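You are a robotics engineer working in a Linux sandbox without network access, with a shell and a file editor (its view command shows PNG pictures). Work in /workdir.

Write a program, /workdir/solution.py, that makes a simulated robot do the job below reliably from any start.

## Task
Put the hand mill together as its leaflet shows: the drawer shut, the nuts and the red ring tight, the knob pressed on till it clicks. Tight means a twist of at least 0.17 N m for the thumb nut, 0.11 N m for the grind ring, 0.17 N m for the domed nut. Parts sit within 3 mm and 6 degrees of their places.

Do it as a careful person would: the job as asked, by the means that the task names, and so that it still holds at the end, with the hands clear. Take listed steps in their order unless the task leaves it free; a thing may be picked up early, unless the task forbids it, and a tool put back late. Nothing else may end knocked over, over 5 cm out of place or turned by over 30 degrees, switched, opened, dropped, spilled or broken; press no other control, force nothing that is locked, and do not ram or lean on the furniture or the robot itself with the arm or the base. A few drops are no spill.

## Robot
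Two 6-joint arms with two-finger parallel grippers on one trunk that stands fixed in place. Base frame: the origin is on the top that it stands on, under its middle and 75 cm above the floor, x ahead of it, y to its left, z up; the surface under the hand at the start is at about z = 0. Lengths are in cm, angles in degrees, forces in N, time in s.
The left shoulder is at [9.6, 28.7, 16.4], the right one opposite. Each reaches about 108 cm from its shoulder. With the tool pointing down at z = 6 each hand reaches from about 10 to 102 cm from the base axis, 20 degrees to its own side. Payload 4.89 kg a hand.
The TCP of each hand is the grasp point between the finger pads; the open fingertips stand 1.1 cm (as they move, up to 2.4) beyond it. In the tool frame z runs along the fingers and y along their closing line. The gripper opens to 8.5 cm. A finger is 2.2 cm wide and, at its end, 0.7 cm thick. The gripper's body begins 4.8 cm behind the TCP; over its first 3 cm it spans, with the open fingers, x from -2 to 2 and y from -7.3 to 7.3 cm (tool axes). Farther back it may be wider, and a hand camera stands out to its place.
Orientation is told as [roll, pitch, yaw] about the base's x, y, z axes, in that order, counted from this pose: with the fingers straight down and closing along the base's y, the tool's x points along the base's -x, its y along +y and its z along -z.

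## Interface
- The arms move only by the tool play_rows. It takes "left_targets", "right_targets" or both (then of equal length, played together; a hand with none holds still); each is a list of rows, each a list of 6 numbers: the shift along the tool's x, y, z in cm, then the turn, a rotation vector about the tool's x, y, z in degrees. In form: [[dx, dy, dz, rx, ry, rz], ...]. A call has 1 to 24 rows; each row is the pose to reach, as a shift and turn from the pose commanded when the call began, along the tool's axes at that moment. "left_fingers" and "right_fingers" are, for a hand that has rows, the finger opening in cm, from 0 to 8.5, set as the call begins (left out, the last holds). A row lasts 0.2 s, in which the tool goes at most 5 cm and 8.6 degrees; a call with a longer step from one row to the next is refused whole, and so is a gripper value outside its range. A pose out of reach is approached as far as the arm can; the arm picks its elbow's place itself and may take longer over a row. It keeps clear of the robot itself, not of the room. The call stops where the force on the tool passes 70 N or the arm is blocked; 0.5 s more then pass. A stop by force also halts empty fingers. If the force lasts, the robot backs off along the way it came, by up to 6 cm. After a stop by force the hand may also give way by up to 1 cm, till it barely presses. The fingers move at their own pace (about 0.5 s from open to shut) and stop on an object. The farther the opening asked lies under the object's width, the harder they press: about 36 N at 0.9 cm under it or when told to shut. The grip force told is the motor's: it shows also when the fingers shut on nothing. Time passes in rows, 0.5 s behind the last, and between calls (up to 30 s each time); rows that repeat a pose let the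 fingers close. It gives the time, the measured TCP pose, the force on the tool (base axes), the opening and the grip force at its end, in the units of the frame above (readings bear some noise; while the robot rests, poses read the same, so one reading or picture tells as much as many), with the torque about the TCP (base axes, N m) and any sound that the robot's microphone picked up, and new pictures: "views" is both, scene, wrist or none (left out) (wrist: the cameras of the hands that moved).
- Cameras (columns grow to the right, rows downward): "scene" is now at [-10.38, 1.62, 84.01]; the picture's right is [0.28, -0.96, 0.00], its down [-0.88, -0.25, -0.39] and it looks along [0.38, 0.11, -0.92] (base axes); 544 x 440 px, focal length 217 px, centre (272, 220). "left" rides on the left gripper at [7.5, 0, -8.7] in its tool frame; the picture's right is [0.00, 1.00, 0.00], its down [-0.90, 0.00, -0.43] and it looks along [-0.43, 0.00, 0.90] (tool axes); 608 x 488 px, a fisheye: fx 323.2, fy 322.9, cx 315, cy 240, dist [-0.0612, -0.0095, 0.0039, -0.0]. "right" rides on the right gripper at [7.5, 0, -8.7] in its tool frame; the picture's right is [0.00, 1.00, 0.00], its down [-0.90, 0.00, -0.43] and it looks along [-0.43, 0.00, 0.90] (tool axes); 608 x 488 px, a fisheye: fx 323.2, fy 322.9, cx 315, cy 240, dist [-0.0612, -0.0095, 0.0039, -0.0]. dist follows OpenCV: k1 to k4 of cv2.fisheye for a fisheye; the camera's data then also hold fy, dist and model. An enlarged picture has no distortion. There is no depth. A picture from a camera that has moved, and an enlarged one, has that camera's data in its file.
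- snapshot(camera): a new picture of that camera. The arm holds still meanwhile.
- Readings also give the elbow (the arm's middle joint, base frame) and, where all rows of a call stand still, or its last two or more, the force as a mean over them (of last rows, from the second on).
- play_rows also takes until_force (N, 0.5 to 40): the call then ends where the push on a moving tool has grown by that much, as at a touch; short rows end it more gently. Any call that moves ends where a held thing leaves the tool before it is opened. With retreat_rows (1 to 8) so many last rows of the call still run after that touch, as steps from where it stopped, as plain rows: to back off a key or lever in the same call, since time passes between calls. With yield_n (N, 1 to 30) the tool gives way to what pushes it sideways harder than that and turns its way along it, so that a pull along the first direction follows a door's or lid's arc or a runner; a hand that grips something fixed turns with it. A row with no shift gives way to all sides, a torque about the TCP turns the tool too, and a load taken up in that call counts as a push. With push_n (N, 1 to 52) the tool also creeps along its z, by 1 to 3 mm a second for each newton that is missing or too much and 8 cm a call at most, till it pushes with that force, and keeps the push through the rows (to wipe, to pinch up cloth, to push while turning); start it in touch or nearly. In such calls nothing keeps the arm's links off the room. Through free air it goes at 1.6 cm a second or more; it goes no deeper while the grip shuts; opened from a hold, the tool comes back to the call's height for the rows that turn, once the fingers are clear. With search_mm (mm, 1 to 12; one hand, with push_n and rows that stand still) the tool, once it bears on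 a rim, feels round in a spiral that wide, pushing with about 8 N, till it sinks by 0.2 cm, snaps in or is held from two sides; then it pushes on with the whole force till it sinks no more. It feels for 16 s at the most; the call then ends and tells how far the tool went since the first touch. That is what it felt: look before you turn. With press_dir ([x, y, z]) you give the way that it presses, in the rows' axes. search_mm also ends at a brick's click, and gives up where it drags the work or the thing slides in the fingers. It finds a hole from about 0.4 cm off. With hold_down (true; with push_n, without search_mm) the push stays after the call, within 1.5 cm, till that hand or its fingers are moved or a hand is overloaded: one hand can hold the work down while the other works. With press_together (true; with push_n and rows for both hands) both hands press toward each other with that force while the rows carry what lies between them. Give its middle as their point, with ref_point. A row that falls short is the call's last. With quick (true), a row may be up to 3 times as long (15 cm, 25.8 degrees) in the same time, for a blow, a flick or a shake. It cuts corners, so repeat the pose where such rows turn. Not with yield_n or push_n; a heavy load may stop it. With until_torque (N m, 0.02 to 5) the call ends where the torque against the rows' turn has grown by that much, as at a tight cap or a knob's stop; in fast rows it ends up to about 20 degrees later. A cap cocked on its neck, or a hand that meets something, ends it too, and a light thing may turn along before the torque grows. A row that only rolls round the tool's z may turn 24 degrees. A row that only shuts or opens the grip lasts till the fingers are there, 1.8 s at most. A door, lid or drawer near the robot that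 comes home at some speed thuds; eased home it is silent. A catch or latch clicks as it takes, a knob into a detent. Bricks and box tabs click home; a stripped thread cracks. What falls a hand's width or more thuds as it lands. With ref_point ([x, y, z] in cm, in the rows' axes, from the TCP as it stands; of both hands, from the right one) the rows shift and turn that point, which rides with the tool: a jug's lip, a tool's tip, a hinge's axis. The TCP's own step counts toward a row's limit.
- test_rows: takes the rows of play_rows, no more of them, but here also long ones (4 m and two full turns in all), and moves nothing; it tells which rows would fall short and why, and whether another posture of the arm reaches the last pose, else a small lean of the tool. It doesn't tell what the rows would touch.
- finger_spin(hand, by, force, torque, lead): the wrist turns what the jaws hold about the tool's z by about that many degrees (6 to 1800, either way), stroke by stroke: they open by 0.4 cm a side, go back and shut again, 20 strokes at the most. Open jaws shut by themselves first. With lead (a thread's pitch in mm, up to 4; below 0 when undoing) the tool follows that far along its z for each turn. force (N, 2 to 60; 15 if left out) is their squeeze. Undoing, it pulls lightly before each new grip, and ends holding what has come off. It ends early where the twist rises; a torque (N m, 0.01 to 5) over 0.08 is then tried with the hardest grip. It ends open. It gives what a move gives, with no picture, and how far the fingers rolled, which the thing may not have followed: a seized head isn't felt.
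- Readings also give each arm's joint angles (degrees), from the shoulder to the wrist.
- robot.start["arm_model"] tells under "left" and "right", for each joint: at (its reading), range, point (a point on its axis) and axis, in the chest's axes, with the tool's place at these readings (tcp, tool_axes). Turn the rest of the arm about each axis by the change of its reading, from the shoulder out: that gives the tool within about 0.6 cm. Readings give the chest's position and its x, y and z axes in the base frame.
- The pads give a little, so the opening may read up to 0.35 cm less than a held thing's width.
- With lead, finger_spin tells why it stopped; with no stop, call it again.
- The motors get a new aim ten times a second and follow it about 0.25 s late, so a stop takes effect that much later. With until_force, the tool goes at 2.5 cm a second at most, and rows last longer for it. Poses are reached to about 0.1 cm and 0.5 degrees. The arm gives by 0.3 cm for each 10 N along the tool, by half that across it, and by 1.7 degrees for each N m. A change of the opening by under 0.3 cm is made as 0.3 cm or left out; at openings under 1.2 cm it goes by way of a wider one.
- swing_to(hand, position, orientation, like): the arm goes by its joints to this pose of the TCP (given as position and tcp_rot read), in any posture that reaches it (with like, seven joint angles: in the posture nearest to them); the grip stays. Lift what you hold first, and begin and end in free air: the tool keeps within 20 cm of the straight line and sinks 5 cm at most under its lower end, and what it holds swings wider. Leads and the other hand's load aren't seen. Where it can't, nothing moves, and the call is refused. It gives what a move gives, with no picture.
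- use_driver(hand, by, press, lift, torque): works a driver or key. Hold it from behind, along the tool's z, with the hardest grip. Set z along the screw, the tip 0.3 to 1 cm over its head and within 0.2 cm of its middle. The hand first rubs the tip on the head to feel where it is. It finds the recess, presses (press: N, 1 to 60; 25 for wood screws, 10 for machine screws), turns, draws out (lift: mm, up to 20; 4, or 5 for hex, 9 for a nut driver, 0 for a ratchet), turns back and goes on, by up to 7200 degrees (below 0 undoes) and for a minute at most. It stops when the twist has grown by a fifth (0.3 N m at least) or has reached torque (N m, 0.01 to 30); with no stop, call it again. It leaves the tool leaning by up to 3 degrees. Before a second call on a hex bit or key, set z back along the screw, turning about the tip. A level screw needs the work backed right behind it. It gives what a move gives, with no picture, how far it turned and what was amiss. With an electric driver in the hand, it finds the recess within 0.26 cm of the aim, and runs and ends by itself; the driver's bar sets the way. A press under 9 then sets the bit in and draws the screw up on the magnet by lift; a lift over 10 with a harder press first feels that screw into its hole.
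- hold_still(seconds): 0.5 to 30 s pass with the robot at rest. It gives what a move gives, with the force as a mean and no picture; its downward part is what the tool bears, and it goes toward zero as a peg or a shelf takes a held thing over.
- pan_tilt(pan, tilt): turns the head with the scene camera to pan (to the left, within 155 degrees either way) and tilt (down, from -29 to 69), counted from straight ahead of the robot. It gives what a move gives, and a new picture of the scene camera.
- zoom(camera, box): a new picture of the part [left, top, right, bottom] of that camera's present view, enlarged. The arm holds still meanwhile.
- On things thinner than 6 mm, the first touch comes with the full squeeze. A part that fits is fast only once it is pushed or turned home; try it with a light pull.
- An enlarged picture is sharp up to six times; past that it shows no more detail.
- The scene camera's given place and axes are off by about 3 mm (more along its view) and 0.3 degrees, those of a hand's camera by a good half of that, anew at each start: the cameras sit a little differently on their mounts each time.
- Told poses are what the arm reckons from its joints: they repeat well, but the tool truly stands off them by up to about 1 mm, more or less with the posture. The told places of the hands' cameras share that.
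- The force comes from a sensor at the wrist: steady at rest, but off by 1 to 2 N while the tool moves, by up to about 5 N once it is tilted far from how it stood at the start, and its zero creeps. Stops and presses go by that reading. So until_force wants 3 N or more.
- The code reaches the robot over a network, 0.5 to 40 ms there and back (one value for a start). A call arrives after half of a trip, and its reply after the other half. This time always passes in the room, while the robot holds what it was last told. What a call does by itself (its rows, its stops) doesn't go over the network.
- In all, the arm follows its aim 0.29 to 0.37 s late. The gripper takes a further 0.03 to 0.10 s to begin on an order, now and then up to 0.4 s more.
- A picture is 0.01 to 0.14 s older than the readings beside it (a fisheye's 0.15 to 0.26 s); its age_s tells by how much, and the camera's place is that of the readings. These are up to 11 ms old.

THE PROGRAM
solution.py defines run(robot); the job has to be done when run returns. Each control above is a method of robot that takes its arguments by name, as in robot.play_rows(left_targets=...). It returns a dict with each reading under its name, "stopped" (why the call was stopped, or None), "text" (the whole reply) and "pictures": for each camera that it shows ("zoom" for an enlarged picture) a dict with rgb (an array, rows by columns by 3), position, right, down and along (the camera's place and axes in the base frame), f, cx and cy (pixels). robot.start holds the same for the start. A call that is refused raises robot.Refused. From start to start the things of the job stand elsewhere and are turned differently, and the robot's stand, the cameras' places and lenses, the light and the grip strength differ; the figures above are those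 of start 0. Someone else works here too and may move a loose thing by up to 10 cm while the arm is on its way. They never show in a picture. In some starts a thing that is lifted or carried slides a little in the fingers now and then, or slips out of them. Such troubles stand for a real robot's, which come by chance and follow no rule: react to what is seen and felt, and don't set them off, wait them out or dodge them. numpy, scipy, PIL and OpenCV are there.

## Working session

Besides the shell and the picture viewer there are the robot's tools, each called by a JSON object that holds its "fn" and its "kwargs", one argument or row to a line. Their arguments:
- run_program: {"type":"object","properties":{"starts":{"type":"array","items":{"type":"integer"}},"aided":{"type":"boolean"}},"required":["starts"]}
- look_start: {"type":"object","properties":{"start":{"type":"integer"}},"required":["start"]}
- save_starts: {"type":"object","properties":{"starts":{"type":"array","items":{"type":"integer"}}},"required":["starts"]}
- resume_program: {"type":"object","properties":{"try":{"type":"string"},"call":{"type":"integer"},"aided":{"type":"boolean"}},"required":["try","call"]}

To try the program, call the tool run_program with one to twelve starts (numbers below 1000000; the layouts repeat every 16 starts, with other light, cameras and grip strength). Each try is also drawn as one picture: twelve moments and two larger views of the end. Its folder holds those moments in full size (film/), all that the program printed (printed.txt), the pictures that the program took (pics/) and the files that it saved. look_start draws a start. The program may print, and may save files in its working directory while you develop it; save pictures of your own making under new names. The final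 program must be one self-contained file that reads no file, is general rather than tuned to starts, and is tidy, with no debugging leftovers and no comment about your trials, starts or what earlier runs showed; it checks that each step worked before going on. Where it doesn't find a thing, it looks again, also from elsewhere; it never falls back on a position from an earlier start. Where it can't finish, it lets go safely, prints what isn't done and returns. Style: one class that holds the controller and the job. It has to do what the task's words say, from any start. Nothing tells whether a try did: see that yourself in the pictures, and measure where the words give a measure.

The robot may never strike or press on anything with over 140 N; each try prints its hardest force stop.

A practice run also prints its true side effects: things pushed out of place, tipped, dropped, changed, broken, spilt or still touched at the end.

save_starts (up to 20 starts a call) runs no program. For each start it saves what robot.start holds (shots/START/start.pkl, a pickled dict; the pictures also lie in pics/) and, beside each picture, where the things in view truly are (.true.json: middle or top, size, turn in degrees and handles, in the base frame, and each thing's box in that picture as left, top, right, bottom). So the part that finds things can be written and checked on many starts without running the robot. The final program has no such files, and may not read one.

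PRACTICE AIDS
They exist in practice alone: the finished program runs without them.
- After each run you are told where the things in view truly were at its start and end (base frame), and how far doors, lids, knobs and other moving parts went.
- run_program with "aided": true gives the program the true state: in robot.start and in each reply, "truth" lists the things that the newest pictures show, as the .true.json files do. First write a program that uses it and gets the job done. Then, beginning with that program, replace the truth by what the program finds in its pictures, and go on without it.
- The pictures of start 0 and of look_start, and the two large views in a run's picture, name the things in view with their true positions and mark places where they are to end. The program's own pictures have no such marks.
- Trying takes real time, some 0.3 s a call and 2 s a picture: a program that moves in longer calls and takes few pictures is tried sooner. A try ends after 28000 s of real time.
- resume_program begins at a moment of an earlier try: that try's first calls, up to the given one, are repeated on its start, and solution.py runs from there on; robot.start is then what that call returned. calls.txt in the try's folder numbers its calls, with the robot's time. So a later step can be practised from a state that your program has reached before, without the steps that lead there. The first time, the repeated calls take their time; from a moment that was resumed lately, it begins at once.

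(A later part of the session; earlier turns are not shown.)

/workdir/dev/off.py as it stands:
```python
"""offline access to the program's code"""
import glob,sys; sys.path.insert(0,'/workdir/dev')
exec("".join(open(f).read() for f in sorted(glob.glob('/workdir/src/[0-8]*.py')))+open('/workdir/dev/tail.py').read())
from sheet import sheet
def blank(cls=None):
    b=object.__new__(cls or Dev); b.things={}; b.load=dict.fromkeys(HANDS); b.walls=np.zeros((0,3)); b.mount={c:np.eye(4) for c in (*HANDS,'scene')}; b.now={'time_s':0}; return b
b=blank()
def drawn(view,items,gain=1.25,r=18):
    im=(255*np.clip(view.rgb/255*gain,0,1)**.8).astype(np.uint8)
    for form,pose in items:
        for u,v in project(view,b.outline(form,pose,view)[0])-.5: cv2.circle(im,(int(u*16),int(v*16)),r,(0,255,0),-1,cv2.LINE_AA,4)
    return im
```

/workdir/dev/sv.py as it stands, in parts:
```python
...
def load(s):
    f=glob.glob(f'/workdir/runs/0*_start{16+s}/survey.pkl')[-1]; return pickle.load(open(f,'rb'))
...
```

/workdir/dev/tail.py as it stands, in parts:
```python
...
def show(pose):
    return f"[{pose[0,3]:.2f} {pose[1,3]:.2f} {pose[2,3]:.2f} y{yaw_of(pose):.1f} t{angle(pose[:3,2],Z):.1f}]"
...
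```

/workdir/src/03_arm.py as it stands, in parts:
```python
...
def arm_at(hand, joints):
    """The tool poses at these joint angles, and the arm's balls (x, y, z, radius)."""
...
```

```bash
cd /workdir && python - <<'E'
import json
for s in range(16):
    T=json.load(open(f'dev/truth/{s}.json'))
    print(s,*[f"{t['name'][:5]} {t['centre'][:2]} y{t.get('yaw',0):.0f}" for t in T if 'leaflet' in t['name'] or 'pizza' in t['name']])
exec(open('dev/off.py').read())
for h,r in (('left',-15),('left',0),('right',0)):
    print(show(arm_at(h,np.array([r,-10,84,74,90,r]))[0]))
import pickle
for s in range(16):
    S=pickle.load(open(f'shots/{s}/start.pkl','rb')); print(s,S['left_position'],S['right_position'],S['left_joint angles'][0],S['right_joint angles'][0],S['head pan, tilt'])
E
grep -n "cage\|stroke\|felt\|lean" runs/024_start0/printed.txt | cut -c1-220 | head -30; sed -n 1,60p runs/025_start0/printed.txt | cut -c1-200 | grep -v "truth case"
```

```text
0 dispe [64.2, -50.0] y-90 hand  [64.2, 13.0] y-90 pizza [38.5, 58.5] y0
1 hand  [64.2, 18.0] y-90 dispe [64.2, -45.0] y-90 pizza [38.5, 63.5] y0
2 dispe [64.2, -45.0] y-90 hand  [64.8, 18.1] y-91 pizza [38.5, 63.5] y0
3 hand  [64.1, 19.9] y-89 pizza [38.5, 58.5] y0
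4 hand  [63.8, 17.4] y-91 dispe [64.2, -45.0] y-90 pizza [38.5, 63.5] y0
5 hand  [64.2, 13.0] y-90 pizza [38.5, 58.5] y0
6 hand  [64.2, 13.0] y-90 pizza [38.5, 58.5] y0
7 hand  [64.2, 13.0] y-90 pizza [38.5, 58.5] y0
8 hand  [64.3, 6.8] y-90 pizza [38.5, 58.5] y0
9 hand  [65.1, 11.6] y-89 dispe [64.2, -50.0] y-90 pizza [38.5, 58.5] y0
10 hand  [64.2, 13.0] y-90 pizza [38.5, 58.5] y0
11 hand  [54.4, 9.4] y-90 dispe [54.2, -50.0] y-90 pizza [28.5, 58.5] y0
12 hand  [64.1, 33.9] y-90 dispe [64.2, -30.0] y-90
13 hand  [64.2, 12.9] y-91 pizza [38.5, 58.5] y0
14 dispe [64.2, -45.0] y-90 hand  [63.2, 21.0] y-89 pizza [38.5, 63.5] y0
15 hand  [64.2, 13.0] y-90 pizza [38.5, 58.5] y0
[48.40 39.49 44.86 y-180.0 t180.0]
[46.30 28.60 44.86 y-180.0 t180.0]
[46.30 -28.60 44.86 y180.0 t180.0]
0 [58.44, 42.28, 30.48] [65.36, -28.14, 30.51] -15.1 0.4 [16.1, 66.8]
1 [57.82, 36.08, 30.37] [55.79, -6.04, 29.23] -8.4 23.2 [16.7, 60.4]
2 [48.01, 49.08, 34.58] [56.1, 1.4, 31.56] -27.9 29.2 [13.7, 62.3]
3 [43.64, 35.31, 37.89] [46.64, -8.93, 37.24] -10.4 24.3 [13.7, 61.5]
4 [58.12, 40.05, 33.22] [47.37, -3.21, 28.81] -12.8 29.5 [11.3, 60.6]
5 [51.83, 42.52, 35.62] [46.14, -11.28, 37.07] -17.7 22.1 [9.5, 65.9]
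6 [51.91, 46.01, 29.03] [46.73, -8.5, 36.62] -21.9 24.8 [14.7, 62.0]
7 [55.91, 46.64, 35.75] [38.77, 2.25, 32.94] -20.8 39.4 [12.8, 61.8]
8 [51.4, 37.8, 27.59] [38.84, -0.12, 36.69] -11.8 37.3 [7.6, 63.4]
9 [41.41, 57.67, 35.54] [56.13, -1.13, 31.86] -44.1 27.3 [17.0, 63.9]
10 [62.45, 44.4, 27.23] [56.13, -1.48, 31.82] -16.2 27.0 [7.1, 63.2]
11 [51.41, 41.39, 32.33] [54.63, -12.8, 27.22] -16.4 17.3 [6.9, 66.2]
12 [65.34, 28.19, 27.15] [38.84, 0.22, 37.77] 0.4 37.6 [32.2, 60.0]
13 [40.97, 47.2, 31.42] [47.44, -1.83, 29.85] -30.7 30.7 [3.1, 62.4]
14 [50.71, 52.17, 38.02] [55.81, -6.62, 35.21] -29.8 22.8 [14.8, 56.0]
15 [50.12, 25.2, 34.77] [58.61, -19.68, 33.32] 4.3 9.5 [8.0, 63.2]
7:#576 1060s/74 lean -60
8:#579 1072s/78 cage [32.24, 0.93, 16.93] [-0.1, -59.7, 88.4] F [-0.5, -0.5, -0.4] T [0.12, -0.08, -0.14] o 2.6 0.1
11:#580 1072s/79 SAVED cage
12:#582 1079s/85 stroke 160 [32.45, 9.72, 20.62] [-0.3, 0.1, -170.2] F [2.7, 0.3, -1.2] T [0.15, -0.1, 0.03] o 2.36 35.1
13:#584 1085s/93 stroke 320 [32.5, 9.7, 20.54] [-0.2, 0.0, -170.2] F [3.1, 0.6, -0.8] T [0.04, -0.1, 0.01] o 2.32 35.9
14:#586 1091s/99 stroke 480 [32.46, 9.69, 20.54] [-0.1, 0.1, -170.1] F [3.4, 1.3, -0.6] T [0.03, -0.19, 0.01] o 2.39 36.0
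15:#589 1098s/106 stroke 640 [32.47, 9.74, 20.45] [0.0, 0.1, -169.9] F [3.1, 0.3, -0.7] T [0.24, -0.07, 0.02] o 2.36 35.7
16:#591 1103s/113 stroke 800 [32.48, 9.7, 20.43] [-0.2, 0.0, -169.7] F [3.2, 1.0, -1.1] T [0.03, -0.03, 0.01] o 2.32 35.8
17:#594 1110s/118 stroke 960 [32.47, 9.72, 20.37] [-0.3, 0.1, -169.9] F [3.3, 0.5, -0.8] T [0.07, -0.02, 0.02] o 2.39 35.7
18:#596 1116s/125 stroke 1120 [32.42, 9.7, 20.34] [-0.2, 0.2, -170.0] F [3.2, 1.4, -0.4] T [-0.06, -0.03, 0.0] o 2.36 35.2
19:#599 1123s/131 stroke 1280 [32.5, 9.71, 20.23] [0.0, 0.2, -169.8] F [3.2, 0.8, -0.8] T [0.19, 0.0, 0.03] o 2.32 36.1
20:#601 1130s/140 stroke 1441 [32.45, 9.67, 20.28] [-0.1, 0.1, -169.7] F [3.4, 0.7, 0.0] T [0.05, -0.11, 0.02] o 2.39 35.6
21:#604 1141s/153 stroke 1601 [32.47, 9.68, 20.18] [-0.2, 0.0, -169.5] F [4.1, 1.0, -1.0] T [0.03, -0.12, 0.03] o 2.39 36.2
22:#606 1150s/164 stroke 1761 [32.5, 9.69, 20.15] [-0.2, 0.0, -169.7] F [3.9, 1.0, -0.5] T [0.03, -0.14, 0.01] o 2.32 36.0
23:#608 1159s/175 stroke 1921 [32.42, 9.7, 20.19] [0.1, 0.0, -169.7] F [3.4, 0.3, -0.9] T [0.1, 0.04, 0.02] o 2.39 35.8
24:#610 1168s/185 stroke 2081 [32.49, 9.68, 20.14] [-0.1, 0.1, -169.3] F [3.8, 1.4, -1.2] T [0.02, -0.15, 0.02] o 2.39 35.9
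26:#612 1175s/191 stroke 2149 [32.43, 9.69, 20.15] [0.1, 0.1, -77.7] F [0.7, 0.4, -1.0] T [-0.02, 0.04, 0.0] o 2.32 36.0 stopped in row 12 (left hand): the torque grew by the amount asked; the commanded pose is now the m
27:#624 1186s/207 felt [0.1  0.12 0.06 0.12 0.15 0.18 0.2  0.23 0.24 0.26] -0.01
#633 1202s/121 inspect knob [28.87 -26.12 0.13 y108.0 t0.0] share 0.51 moved [ 0.07 -0.02  0.13] [ 0.03 -0.03 -0.  ]
#633 1202s/122 plan knob left lean 0 cost 0.0 [28.87 -26.12 3.14 y108.0 t180.0] [31.72 2.30 20.21 y129.6 t179.9]
#637 1214s/127 last look knob [28.84 -26.13 0.00 y108.0 t0.0] share 0.55 moved [-0.03 -0.01  0.  ] [-0.  0. -0.]
#643 1222s/130 in hand knob [28.79 -26.17 6.55 y-72.0 t0.2] share 0.43 moved [-0.01 -0.   -0.02] [-0.    0.02 -0.  ]
#643 1222s/130 held [28.81, -26.15, 9.69] [0.0, 0.2, -72.0] F [-0.4, 0.3, -0.2] T [-0.03, -0.05, -0.02] o 2.75 36.0
#645 1225s/132 mill case [32.43 9.74 0.11 y-92.0 t0.1] share 0.87 moved [ 0.03 -0.05  0.03] [ 0.   -0.   -0.58]
#645 1225s/132 tip spindle [32.43 9.72 5.44 y-32.0 t0.8] share 0.00 moved [0. 0. 0.] [0. 0. 0.]
#646 1225s/132 in hand knob [31.70 2.30 23.56 y-50.7 t0.4] share 0.50 moved [ 0.04 -0.01 -0.02] [0.   0.04 0.  ]
#647 1225s/133 crank crank [32.51 9.59 16.30 y-96.0 t0.1] share 0.61 moved [ 0.06 -0.13  0.05] [ 0.02 -0.02 -0.03]
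#651 1233s/138 lowered knob -0.33 z=16.76 [31.82, 2.05, 19.9] [-0.2, -0.1, -50.8] F [-0.8, -0.4, 1.0] T [-0.02, -0.09, 0.01] o 2.75 35.3
     truth crank [32.2, 5.9, 17.1] -96.0 3 [15.8, 18.5]
     truth knob [31.8, 2.0, 18.3] 129.0 0 [16.8, 19.8]
#652 1233s/138 SAVED knobon
#653 1234s/140  [31.79, 2.11, 19.82] [-0.2, -0.2, -50.8] F [-0.6, -0.7, 1.9] T [-0.06, -0.05, -0.01] o 2.75 36.1
     truth knob [31.7, 2.1, 18.2] 129.0 0 [16.7, 19.7]
#655 1235s/142  [31.78, 2.06, 19.69] [-0.2, -0.2, -50.8] F [-0.8, -1.5, 2.7] T [-0.02, -0.07, 0.01] o 2.75 36.0
     truth knob [31.7, 2.1, 18.1] 129.0 0 [16.6, 19.6]
#657 1236s/144  [31.79, 2.01, 19.62] [-0.2, -0.2, -50.8] F [-0.6, -1.5, 3.0] T [0.0, -0.03, 0.03] o 2.75 35.5
     truth knob [31.7, 2.0, 18.0] 129.0 0 [16.5, 19.5]
#659 1237s/147  [31.77, 2.02, 19.58] [-0.2, -0.3, -50.8] F [-0.5, -2.8, 3.6] T [-0.02, -0.01, 0.02] o 2.75 35.7
     truth knob [31.7, 2.0, 18.0] 129.0 0 [16.4, 19.5]
#661 1238s/150  [31.77, 2.0, 19.51] [-0.2, -0.3, -50.8] F [-0.9, -3.7, 5.4] T [0.01, -0.07, 0.02] o 2.75 36.0
     truth knob [31.7, 2.0, 17.9] 129.0 0 [16.4, 19.4]
#663 1239s/152  [31.77, 2.0, 19.44] [-0.2, -0.3, -50.8] F [-0.6, -3.5, 5.8] T [0.02, -0.03, 0.02] o 2.75 35.8
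     truth knob [31.7, 2.0, 17.8] 129.0 0 [16.3, 19.3]
#665 1240s/154  [31.84, 1.95, 19.35] [-0.2, -0.3, -50.8] F [-0.6, -3.4, 6.4] T [0.0, -0.03, 0.01] o 2.75 35.8
     truth knob [31.8, 1.9, 17.7] 129.0 0 [16.2, 19.2]
#667 1241s/157  [31.81, 1.94, 19.27] [-0.2, -0.3, -50.8] F [-0.6, -3.3, 7.2] T [-0.04, -0.02, 0.01] o 2.75 36.3
     truth knob [31.8, 1.9, 17.6] 129.0 1 [16.1, 19.2]
#669 1242s/160  [31.85, 1.89, 19.18] [0.0, -0.2, -51.1] F [-0.7, -3.4, 8.2] T [-0.03, -0.01, 0.04] o 2.75 35.4
     truth knob [31.8, 1.9, 17.5] 128.0 2 [16.0, 19.1]
#671 1243s/162  [31.79, 1.9, 19.13] [0.0, -0.4, -51.2] F [-0.4, -5.9, 9.8] T [-0.01, -0.01, 0.0] o 2.75 36.5
     truth knob [31.7, 1.9, 17.5] 128.0 2 [15.9, 19.1]
#673 1244s/164  [31.78, 1.88, 19.09] [0.0, -0.4, -51.2] F [-0.5, -5.8, 10.0] T [-0.01, -0.01, 0.01] o 2.75 35.8
     truth knob [31.7, 1.9, 17.5] 128.0 3 [15.9, 19.1]
#675 1246s/167  [31.79, 1.86, 18.96] [0.0, -0.4, -51.2] F [-1.0, -5.6, 11.1] T [-0.08, -0.04, 0.02] o 2.75 35.7
     truth knob [31.7, 1.9, 17.4] 128.0 4 [15.8, 19.0]
  NOTE 677 heard: snap
#677 1247s/169  [31.84, 1.79, 18.81] [-0.1, -0.4, -51.2] F [-1.3, -6.6, 11.7] T [-0.03, -0.03, 0.04] o 2.75 35.6 heard: snap
     truth knob [31.8, 1.8, 17.3] 128.0 8 [15.6, 19.1]
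#679 1248s/172  [31.81, 1.79, 18.78] [-0.1, -0.5, -51.2] F [-1.3, -8.5, 12.8] T [0.01, -0.03, 0.03] o 2.75 35.4
     truth knob [31.8, 1.8, 17.3] 128.0 8 [15.5, 19.1]
#681 1252s/178  [31.81, 2.03, 19.66] [-0.3, -0.2, -51.2] F [-0.6, 0.4, -2.2] T [-0.23, 0.1, 0.01] o 2.75 35.7
     truth crank [32.1, 5.9, 17.1] -94.0 4 [15.8, 18.5]
     truth knob [31.8, 2.0, 18.2] 128.0 4 [16.6, 19.8]
```

```bash
cd /workdir && grep -h "lowered\|plan \|in hand\|last look\|truth cone\|truth burr\|STOP" runs/015_start0/printed.txt runs/017_start0/printed.txt runs/022_start0/printed.txt runs/023_start0/printed.txt | cut -c1-150; grep -h "push\|in -\|front" runs/013_start0/printed.txt runs/014_start0/printed.txt | cut -c1-170
```

```text
#78 164s/13 plan spindle right lean 0 cost 0.0 [40.38 -19.46 10.91 y120.0 t180.0] [32.78 9.59 15.96 y149.9 t179.9]
#80 167s/14 last look spindle [40.40 -19.47 0.40 y-90.0 t0.0] share 0.65 moved [ 0.02 -0.    0.  ] [ 0.04  0.01 -0.  ]
#86 175s/18 in hand spindle [40.37 -19.49 6.90 y-59.9 t0.3] share 0.69 moved [ 0.09 -0.02  0.  ] [ 0.03  0.2  -0.  ]
#89 178s/21 in hand spindle [35.36 8.11 11.64 y-30.1 t0.3] share 0.69 moved [-0.    0.   -0.01] [-0.02 -0.06  0.  ]
#93 184s/23 lowered spindle -0.03 z=5.44 [32.82, 9.61, 15.91] [0.1, 0.1, -30.2] F [0.6, -0.6, -0.1] T [0.07, 0.1, 0.0] o 1.01 35.8
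#102 203s/32 plan cone left lean 30 cost 1.525 [47.79 18.84 2.80 y-155.0 t150.0] [33.44 9.63 9.97 y-180.0 t150.0]
#104 208s/34 last look cone [47.18 18.56 0.00 y-140.0 t0.0] share 0.69 moved [0.04 0.03 0.  ] [ 0. -0. -0.]
#110 216s/38 in hand cone [47.21 18.59 6.54 y24.9 t0.4] share 0.61 moved [-0.04 -0.01 -0.03] [-0.01 -0.43 -0.  ]
#113 218s/40 in hand cone [41.82 9.67 20.40 y0.3 t0.4] share 0.60 moved [ 0.02 -0.   -0.02] [-0.   -0.12 -0.  ]
#119 236s/49 lowered cone -0.42 z=6.81 [33.37, 9.6, 9.54] [-0.3, 30.5, 0.0] F [-0.9, 0.9, 0.0] T [-0.1, -0.19, 0.07] o 2.72 36.1
     truth cone [32.7, 9.5, 7.5] -166.0 0 [6.6, 8.4]
#127 249s/60 plan burr left lean 30 cost 1.525 [38.49 22.38 3.10 y-174.0 t150.0] [33.31 9.60 9.93 y-179.9 t150.0]
#129 258s/63 last look burr [37.88 22.32 0.01 y6.0 t0.0] share 0.81 moved [0.02 0.01 0.01] [-0. -0.  0.]
#135 266s/66 in hand burr [38.06 22.37 3.32 y5.8 t0.4] share 0.86 moved [-0.01 -0.01 -0.09] [-0.03 -0.22  0.  ]
  STOP 136 play_rows stopped in row 8 (left hand): the arm was blocked (hand on something outside); the commanded pose is now the measured one
#127 249s/49 plan burr left lean 30 cost 1.525 [38.52 22.41 3.10 y-174.0 t150.0] [33.31 9.60 9.93 y-179.9 t150.0]
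#129 258s/52 last look burr [37.92 22.32 0.01 y6.0 t0.0] share 0.85 moved [ 0.03 -0.03  0.01] [-0. -0. -0.]
#135 266s/56 in hand burr [37.98 22.29 6.62 y6.3 t0.1] share 0.89 moved [ 0.05 -0.01 -0.06] [-0.02 -0.05  0.  ]
#138 268s/59 in hand burr [41.66 9.57 20.39 y-0.0 t0.3] share 0.90 moved [ 0.02 -0.   -0.02] [ 0.    0.32 -0.  ]
#144 287s/67 lowered burr -0.08 z=6.74 [33.31, 9.58, 9.75] [0.3, 29.8, 0.6] F [-0.1, 1.0, 0.0] T [-0.14, -0.12, 0.09] o 4.2 34.7
     truth burr [32.7, 9.5, 7.5] 0.0 0 [6.6, 8.4]
#153 304s/79 plan hopper left lean 30 cost 0.0 [17.46 33.61 3.77 y133.0 t150.0] [32.67 9.53 11.09 y120.0 t149.9]
#156 313s/82 last look hopper [17.51 33.56 0.00 y178.0 t0.0] share 0.93 moved [ 0.08 -0.08  0.  ] [ 0. -0.  0.]
#162 322s/86 in hand hopper [17.43 33.53 6.47 y-46.9 t0.1] share 0.94 moved [ 0.05 -0.02 -0.05] [ 0.03 -0.16 -0.  ]
#165 325s/89 in hand hopper [37.07 1.79 20.30 y-59.9 t0.3] share 0.91 moved [ 0.02  0.01 -0.  ] [-0.01  0.42 -0.  ]
#171 342s/97 lowered hopper 0.36 z=7.70 [32.72, 9.49, 11.47] [0.0, 30.1, -59.9] F [-0.1, 1.2, -0.6] T [-0.1, -0.05, 0.09] o 7.75 35.6
#181 374s/120 plan bridge right lean 0 cost 1.1 [30.80 36.09 2.67 y-165.5 t180.0] [32.69 9.60 14.70 y-90.0 t179.9]
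#185 385s/124 last look bridge [30.94 36.13 0.02 y14.4 t0.0] share 0.77 moved [0.14 0.03 0.02] [ 0.01 -0.04 -0.13]
#191 394s/128 in hand bridge [30.91 36.04 6.54 y14.5 t0.1] share 0.88 moved [ 0.1  -0.02 -0.05] [-0.06  0.15  0.13]
#194 398s/131 in hand bridge [32.70 18.43 23.40 y89.5 t0.3] share 0.83 moved [ 0.01 -0.   -0.01] [-0.02  0.01 -0.  ]
#199 410s/140 lowered bridge -0.05 z=11.93 [32.64, 9.79, 14.54] [0.2, -0.2, 91.1] F [-0.3, -0.1, -0.2] T [0.0, -0.05, 0.0] o 2.39 36.1
#279 611s/5 plan nut2 right lean 0 cost 0.65 [22.69 0.66 2.73 y-123.0 t180.0] [32.48 14.88 15.72 y-134.3 t179.9]
#282 622s/10 last look nut2 [22.76 0.71 0.00 y12.0 t0.0] share 0.43 moved [0.07 0.06 0.  ] [0. 0. 0.]
#288 630s/14 in hand nut2 [22.79 0.65 6.46 y57.0 t0.3] share 0.46 moved [ 0.03 -0.01  0.01] [-0.   -0.01 -0.  ]
#291 632s/17 in hand nut2 [32.43 14.80 18.72 y46.0 t0.4] share 0.46 moved [-0.01 -0.01  0.  ] [-0. -0. -0.]
#295 638s/21 lowered nut2 0.25 z=13.23 [32.81, 14.98, 16.02] [0.0, 0.2, 44.7] F [-0.4, 0.3, 0.4] T [-0.03, -0.06, 0.0] o 2.13 35.9
  STOP 342 play_rows stopped in row 13 (right hand): the torque grew by the amount asked; the commanded pose is now the measured one
     truth cone [32.5, 9.6, 7.5] -167.0 0 [6.6, 8.4]
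#363 798s/152 plan ring left lean 0 cost 0.8500000000000001 [21.10 -12.02 2.63 y53.0 t180.0] [32.71 9.54 15.61 y74.7 t179.9]
#365 800s/153 last look ring [21.08 -12.04 0.00 y-67.0 t0.0] share 0.73 moved [-0.02 -0.02  0.  ] [ 0. -0. -0.]
#371 808s/157 in hand ring [21.06 -12.02 6.49 y-127.0 t0.0] share 0.70 moved [ 0.02 -0.01 -0.02] [-0.    0.01  0.  ]
#374 811s/160 in hand ring [31.05 3.75 20.25 y-105.4 t0.1] share 0.68 moved [ 0.01  0.   -0.01] [-0.    0.02 -0.  ]
#379 822s/167 lowered ring 0.12 z=13.12 [32.52, 9.66, 15.77] [-0.3, 0.0, -106.4] F [0.2, 0.2, -0.1] T [0.0, 0.02, 0.0] o 3.36 35.4
  STOP 397 play_rows stopped in row 8 (left hand): the torque grew by the amount asked; the commanded pose is now the measured one
     truth cone [32.5, 9.7, 7.5] -167.0 0 [6.6, 8.4]
#474 891s/197 plan spring left lean 0 cost 0.8500000000000001 [33.97 -5.75 4.05 y133.0 t180.0] [32.53 9.72 16.85 y133.5 t179.9]
#478 902s/201 last look spring [33.97 -5.75 1.40 y103.0 t0.0] share 0.54 moved [-0. -0. -0.] [-0.  0. -0.]
#484 910s/204 in hand spring [33.97 -5.80 7.90 y-46.9 t0.3] share 0.59 moved [-0.06 -0.    0.  ] [-0.   -0.01 -0.  ]
#487 912s/207 in hand spring [34.63 7.42 20.28 y-46.4 t0.2] share 0.61 moved [ 0.  0. -0.] [0.   0.01 0.  ]
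#492 923s/214 lowered spring -0.16 z=14.04 [32.44, 9.77, 16.74] [0.0, 0.1, -45.9] F [0.2, -0.1, -0.2] T [0.03, -0.04, 0.02] o 1.52 35.7
#501 940s/222 plan collar left lean 0 cost 1.1 [12.61 -14.86 2.70 y-169.0 t180.0] [32.41 9.74 18.09 y-135.9 t179.9]
#503 942s/223 last look collar [12.63 -14.85 0.00 y-154.0 t0.0] share 0.93 moved [0.01 0.02 0.  ] [ 0. -0. -0.]
#509 950s/227 in hand collar [12.68 -14.80 6.54 y11.0 t0.3] share 0.83 moved [-0.07 -0.    0.  ] [-0.   -0.02  0.  ]
#512 954s/230 in hand collar [36.63 14.07 20.27 y44.1 t0.4] share 0.76 moved [-0.01  0.    0.01] [-0. -0.  0.]
#516 963s/236 lowered collar -0.14 z=15.24 [32.46, 9.73, 17.91] [0.2, 0.1, 43.5] F [-0.8, 0.1, -0.7] T [-0.02, -0.12, 0.0] o 2.17 36.0
#532 988s/248 plan crank right lean 0 cost 1.1 [46.36 -15.69 2.71 y82.1 t180.0] [32.37 7.11 19.09 y-91.4 t179.9]
#534 990s/249 last look crank [45.99 -18.27 0.01 y82.1 t0.0] share 0.70 moved [-0.01 -0.    0.01] [-0.01  0.01  0.09]
#540 998s/253 in hand crank [45.98 -18.28 6.61 y82.1 t0.1] share 0.78 moved [ 0.04 -0.01 -0.06] [-0.01 -0.24 -0.16]
#544 1006s/258 in hand crank [32.67 18.66 23.31 y-91.3 t0.4] share 0.75 moved [ 0.01 -0.01 -0.01] [-0.    0.07  0.15]
#548 1014s/262 lowered crank -0.07 z=16.33 [32.5, 7.19, 18.95] [-0.1, -0.1, 88.7] F [-0.4, -1.0, 0.7] T [0.14, -0.06, 0.0] o 1.2 36.1
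#557 1030s/269 plan dome left lean 0 cost 0.65 [51.69 -1.74 2.72 y135.0 t180.0] [32.62 9.70 20.42 y133.5 t179.9]
#561 1042s/273 last look dome [51.54 -1.78 -0.00 y15.0 t0.0] share 0.56 moved [-0.15 -0.05 -0.  ] [-0. -0. -0.]
#567 1050s/277 in hand dome [51.58 -1.83 6.53 y-45.2 t0.1] share 0.63 moved [-0.09  0.   -0.02] [ 0.   -0.02  0.  ]
#570 1053s/279 in hand dome [36.67 5.25 20.22 y-46.3 t0.2] share 0.67 moved [ 0.01 -0.   -0.01] [ 0.   -0.02  0.  ]
#574 1059s/284 lowered dome -0.10 z=17.58 [32.48, 9.7, 20.27] [0.2, 0.0, -46.3] F [3.0, 0.9, -1.1] T [0.06, -0.2, 0.01] o 2.39 36.2
#46 116s/53 front [17.31, 13.81, 5.72] [0.1, 0.3, 1.0] F [0.2, -0.3, -0.5] T [0.07, 0.05, 0.01] o 0.4 31.8
#47 118s/54 in -10 [18.15, 13.82, 5.68] [0.2, 0.5, 0.7] F [-0.4, 0.7, -0.5] T [-0.07, -0.02, 0.01] o 0.4 32.1 stopped in row 5 (left hand): the force on the tool changed 
#48 120s/56 in -9 [20.3, 13.83, 5.7] [0.2, 0.5, 0.7] F [-0.4, 0.5, -0.9] T [-0.06, -0.04, -0.02] o 0.4 32.5
#49 123s/57 in -7 [22.22, 13.87, 5.69] [0.2, 0.5, 0.7] F [-0.2, 0.1, -0.8] T [0.01, -0.01, 0.0] o 0.4 32.0
#50 125s/59 in -5.2 [24.08, 13.86, 5.69] [0.2, 0.5, 0.7] F [-0.5, -0.6, -0.8] T [0.1, -0.05, 0.0] o 0.4 32.6
#57 135s/63 push -12 [19.92, 9.55, 5.3] [-0.3, -24.9, 0.8] F [-1.0, -0.9, 1.1] T [0.1, -0.01, 0.03] o 0.0 25.9
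#58 138s/65 push -10 [21.9, 9.56, 5.33] [-0.3, -24.9, 0.8] F [-0.8, -0.6, 0.6] T [0.02, -0.01, 0.0] o 0.0 25.9
#59 141s/66 push -8 [23.8, 9.52, 5.49] [-0.1, -25.2, 0.7] F [-6.4, 0.4, 5.1] T [0.0, -0.06, -0.02] o 0.0 24.9
#60 143s/67 push -7.5 [24.22, 9.51, 5.62] [-0.2, -25.2, 0.7] F [-9.5, 0.1, 10.8] T [0.13, 0.02, 0.05] o 0.0 26.3
#62 144s/68 push -7.2 [24.47, 9.44, 5.7] [0.1, -25.2, 0.7] F [-0.8, -0.6, 1.3] T [0.06, -0.05, 0.0] o 0.0 28.4 stops so far: 1, the hardest at 70 N stopped in row 3 (left
#64 145s/69 push -7 [24.67, 9.48, 5.69] [-0.2, -25.2, 0.7] F [-9.8, -0.6, 12.3] T [0.05, 0.05, -0.01] o 0.0 25.8 stops so far: 1, the hardest at 70 N
#66 147s/70 push -6.8 [24.95, 9.56, 5.71] [-0.3, -25.3, 0.7] F [-12.6, 0.2, 17.8] T [0.0, 0.0, -0.03] o 0.0 25.7 stops so far: 1, the hardest at 70 N
#68 148s/72 push -6.6 [25.05, 9.57, 5.73] [-0.4, -25.2, 0.7] F [-16.5, 0.0, 20.4] T [-0.03, 0.01, -0.02] o 0.0 25.8 stops so far: 1, the hardest at 70 N
#70 150s/73 push -6.4 [25.24, 9.59, 5.73] [0.1, -24.9, 0.1] F [-0.5, -0.2, 0.2] T [0.03, -0.01, 0.0] o 0.0 29.2 stops so far: 2, the hardest at 70 N stopped in row 5 (lef
#60 142s/40 push -8 [22.52, 9.58, 4.65] [0.1, -19.9, -0.1] F [-0.7, -0.5, 0.6] T [0.06, -0.04, 0.01] o 0.0 28.7
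#62 143s/41 push -7.5 [22.96, 9.63, 4.64] [0.1, -19.9, -0.1] F [-0.7, -0.2, 0.1] T [0.02, -0.02, -0.02] o 0.0 26.1
#64 144s/42 push -7.2 [23.29, 9.63, 4.62] [0.2, -19.9, -0.1] F [-1.1, 0.0, 0.0] T [-0.01, -0.06, 0.0] o 0.0 26.4
#66 146s/43 push -7 [23.44, 9.64, 4.63] [-0.5, -19.8, 0.0] F [-5.0, -1.1, 0.5] T [0.01, 0.0, -0.02] o 0.0 25.7
#68 147s/43 push -6.8 [23.64, 9.62, 4.62] [-0.4, -19.8, 0.0] F [-4.8, -0.4, 0.5] T [0.05, -0.02, 0.01] o 0.0 25.9
#70 148s/44 push -6.6 [23.88, 9.64, 4.6] [0.4, -19.9, -0.3] F [-4.6, 0.0, 0.3] T [0.03, 0.02, 0.01] o 0.0 26.0
```

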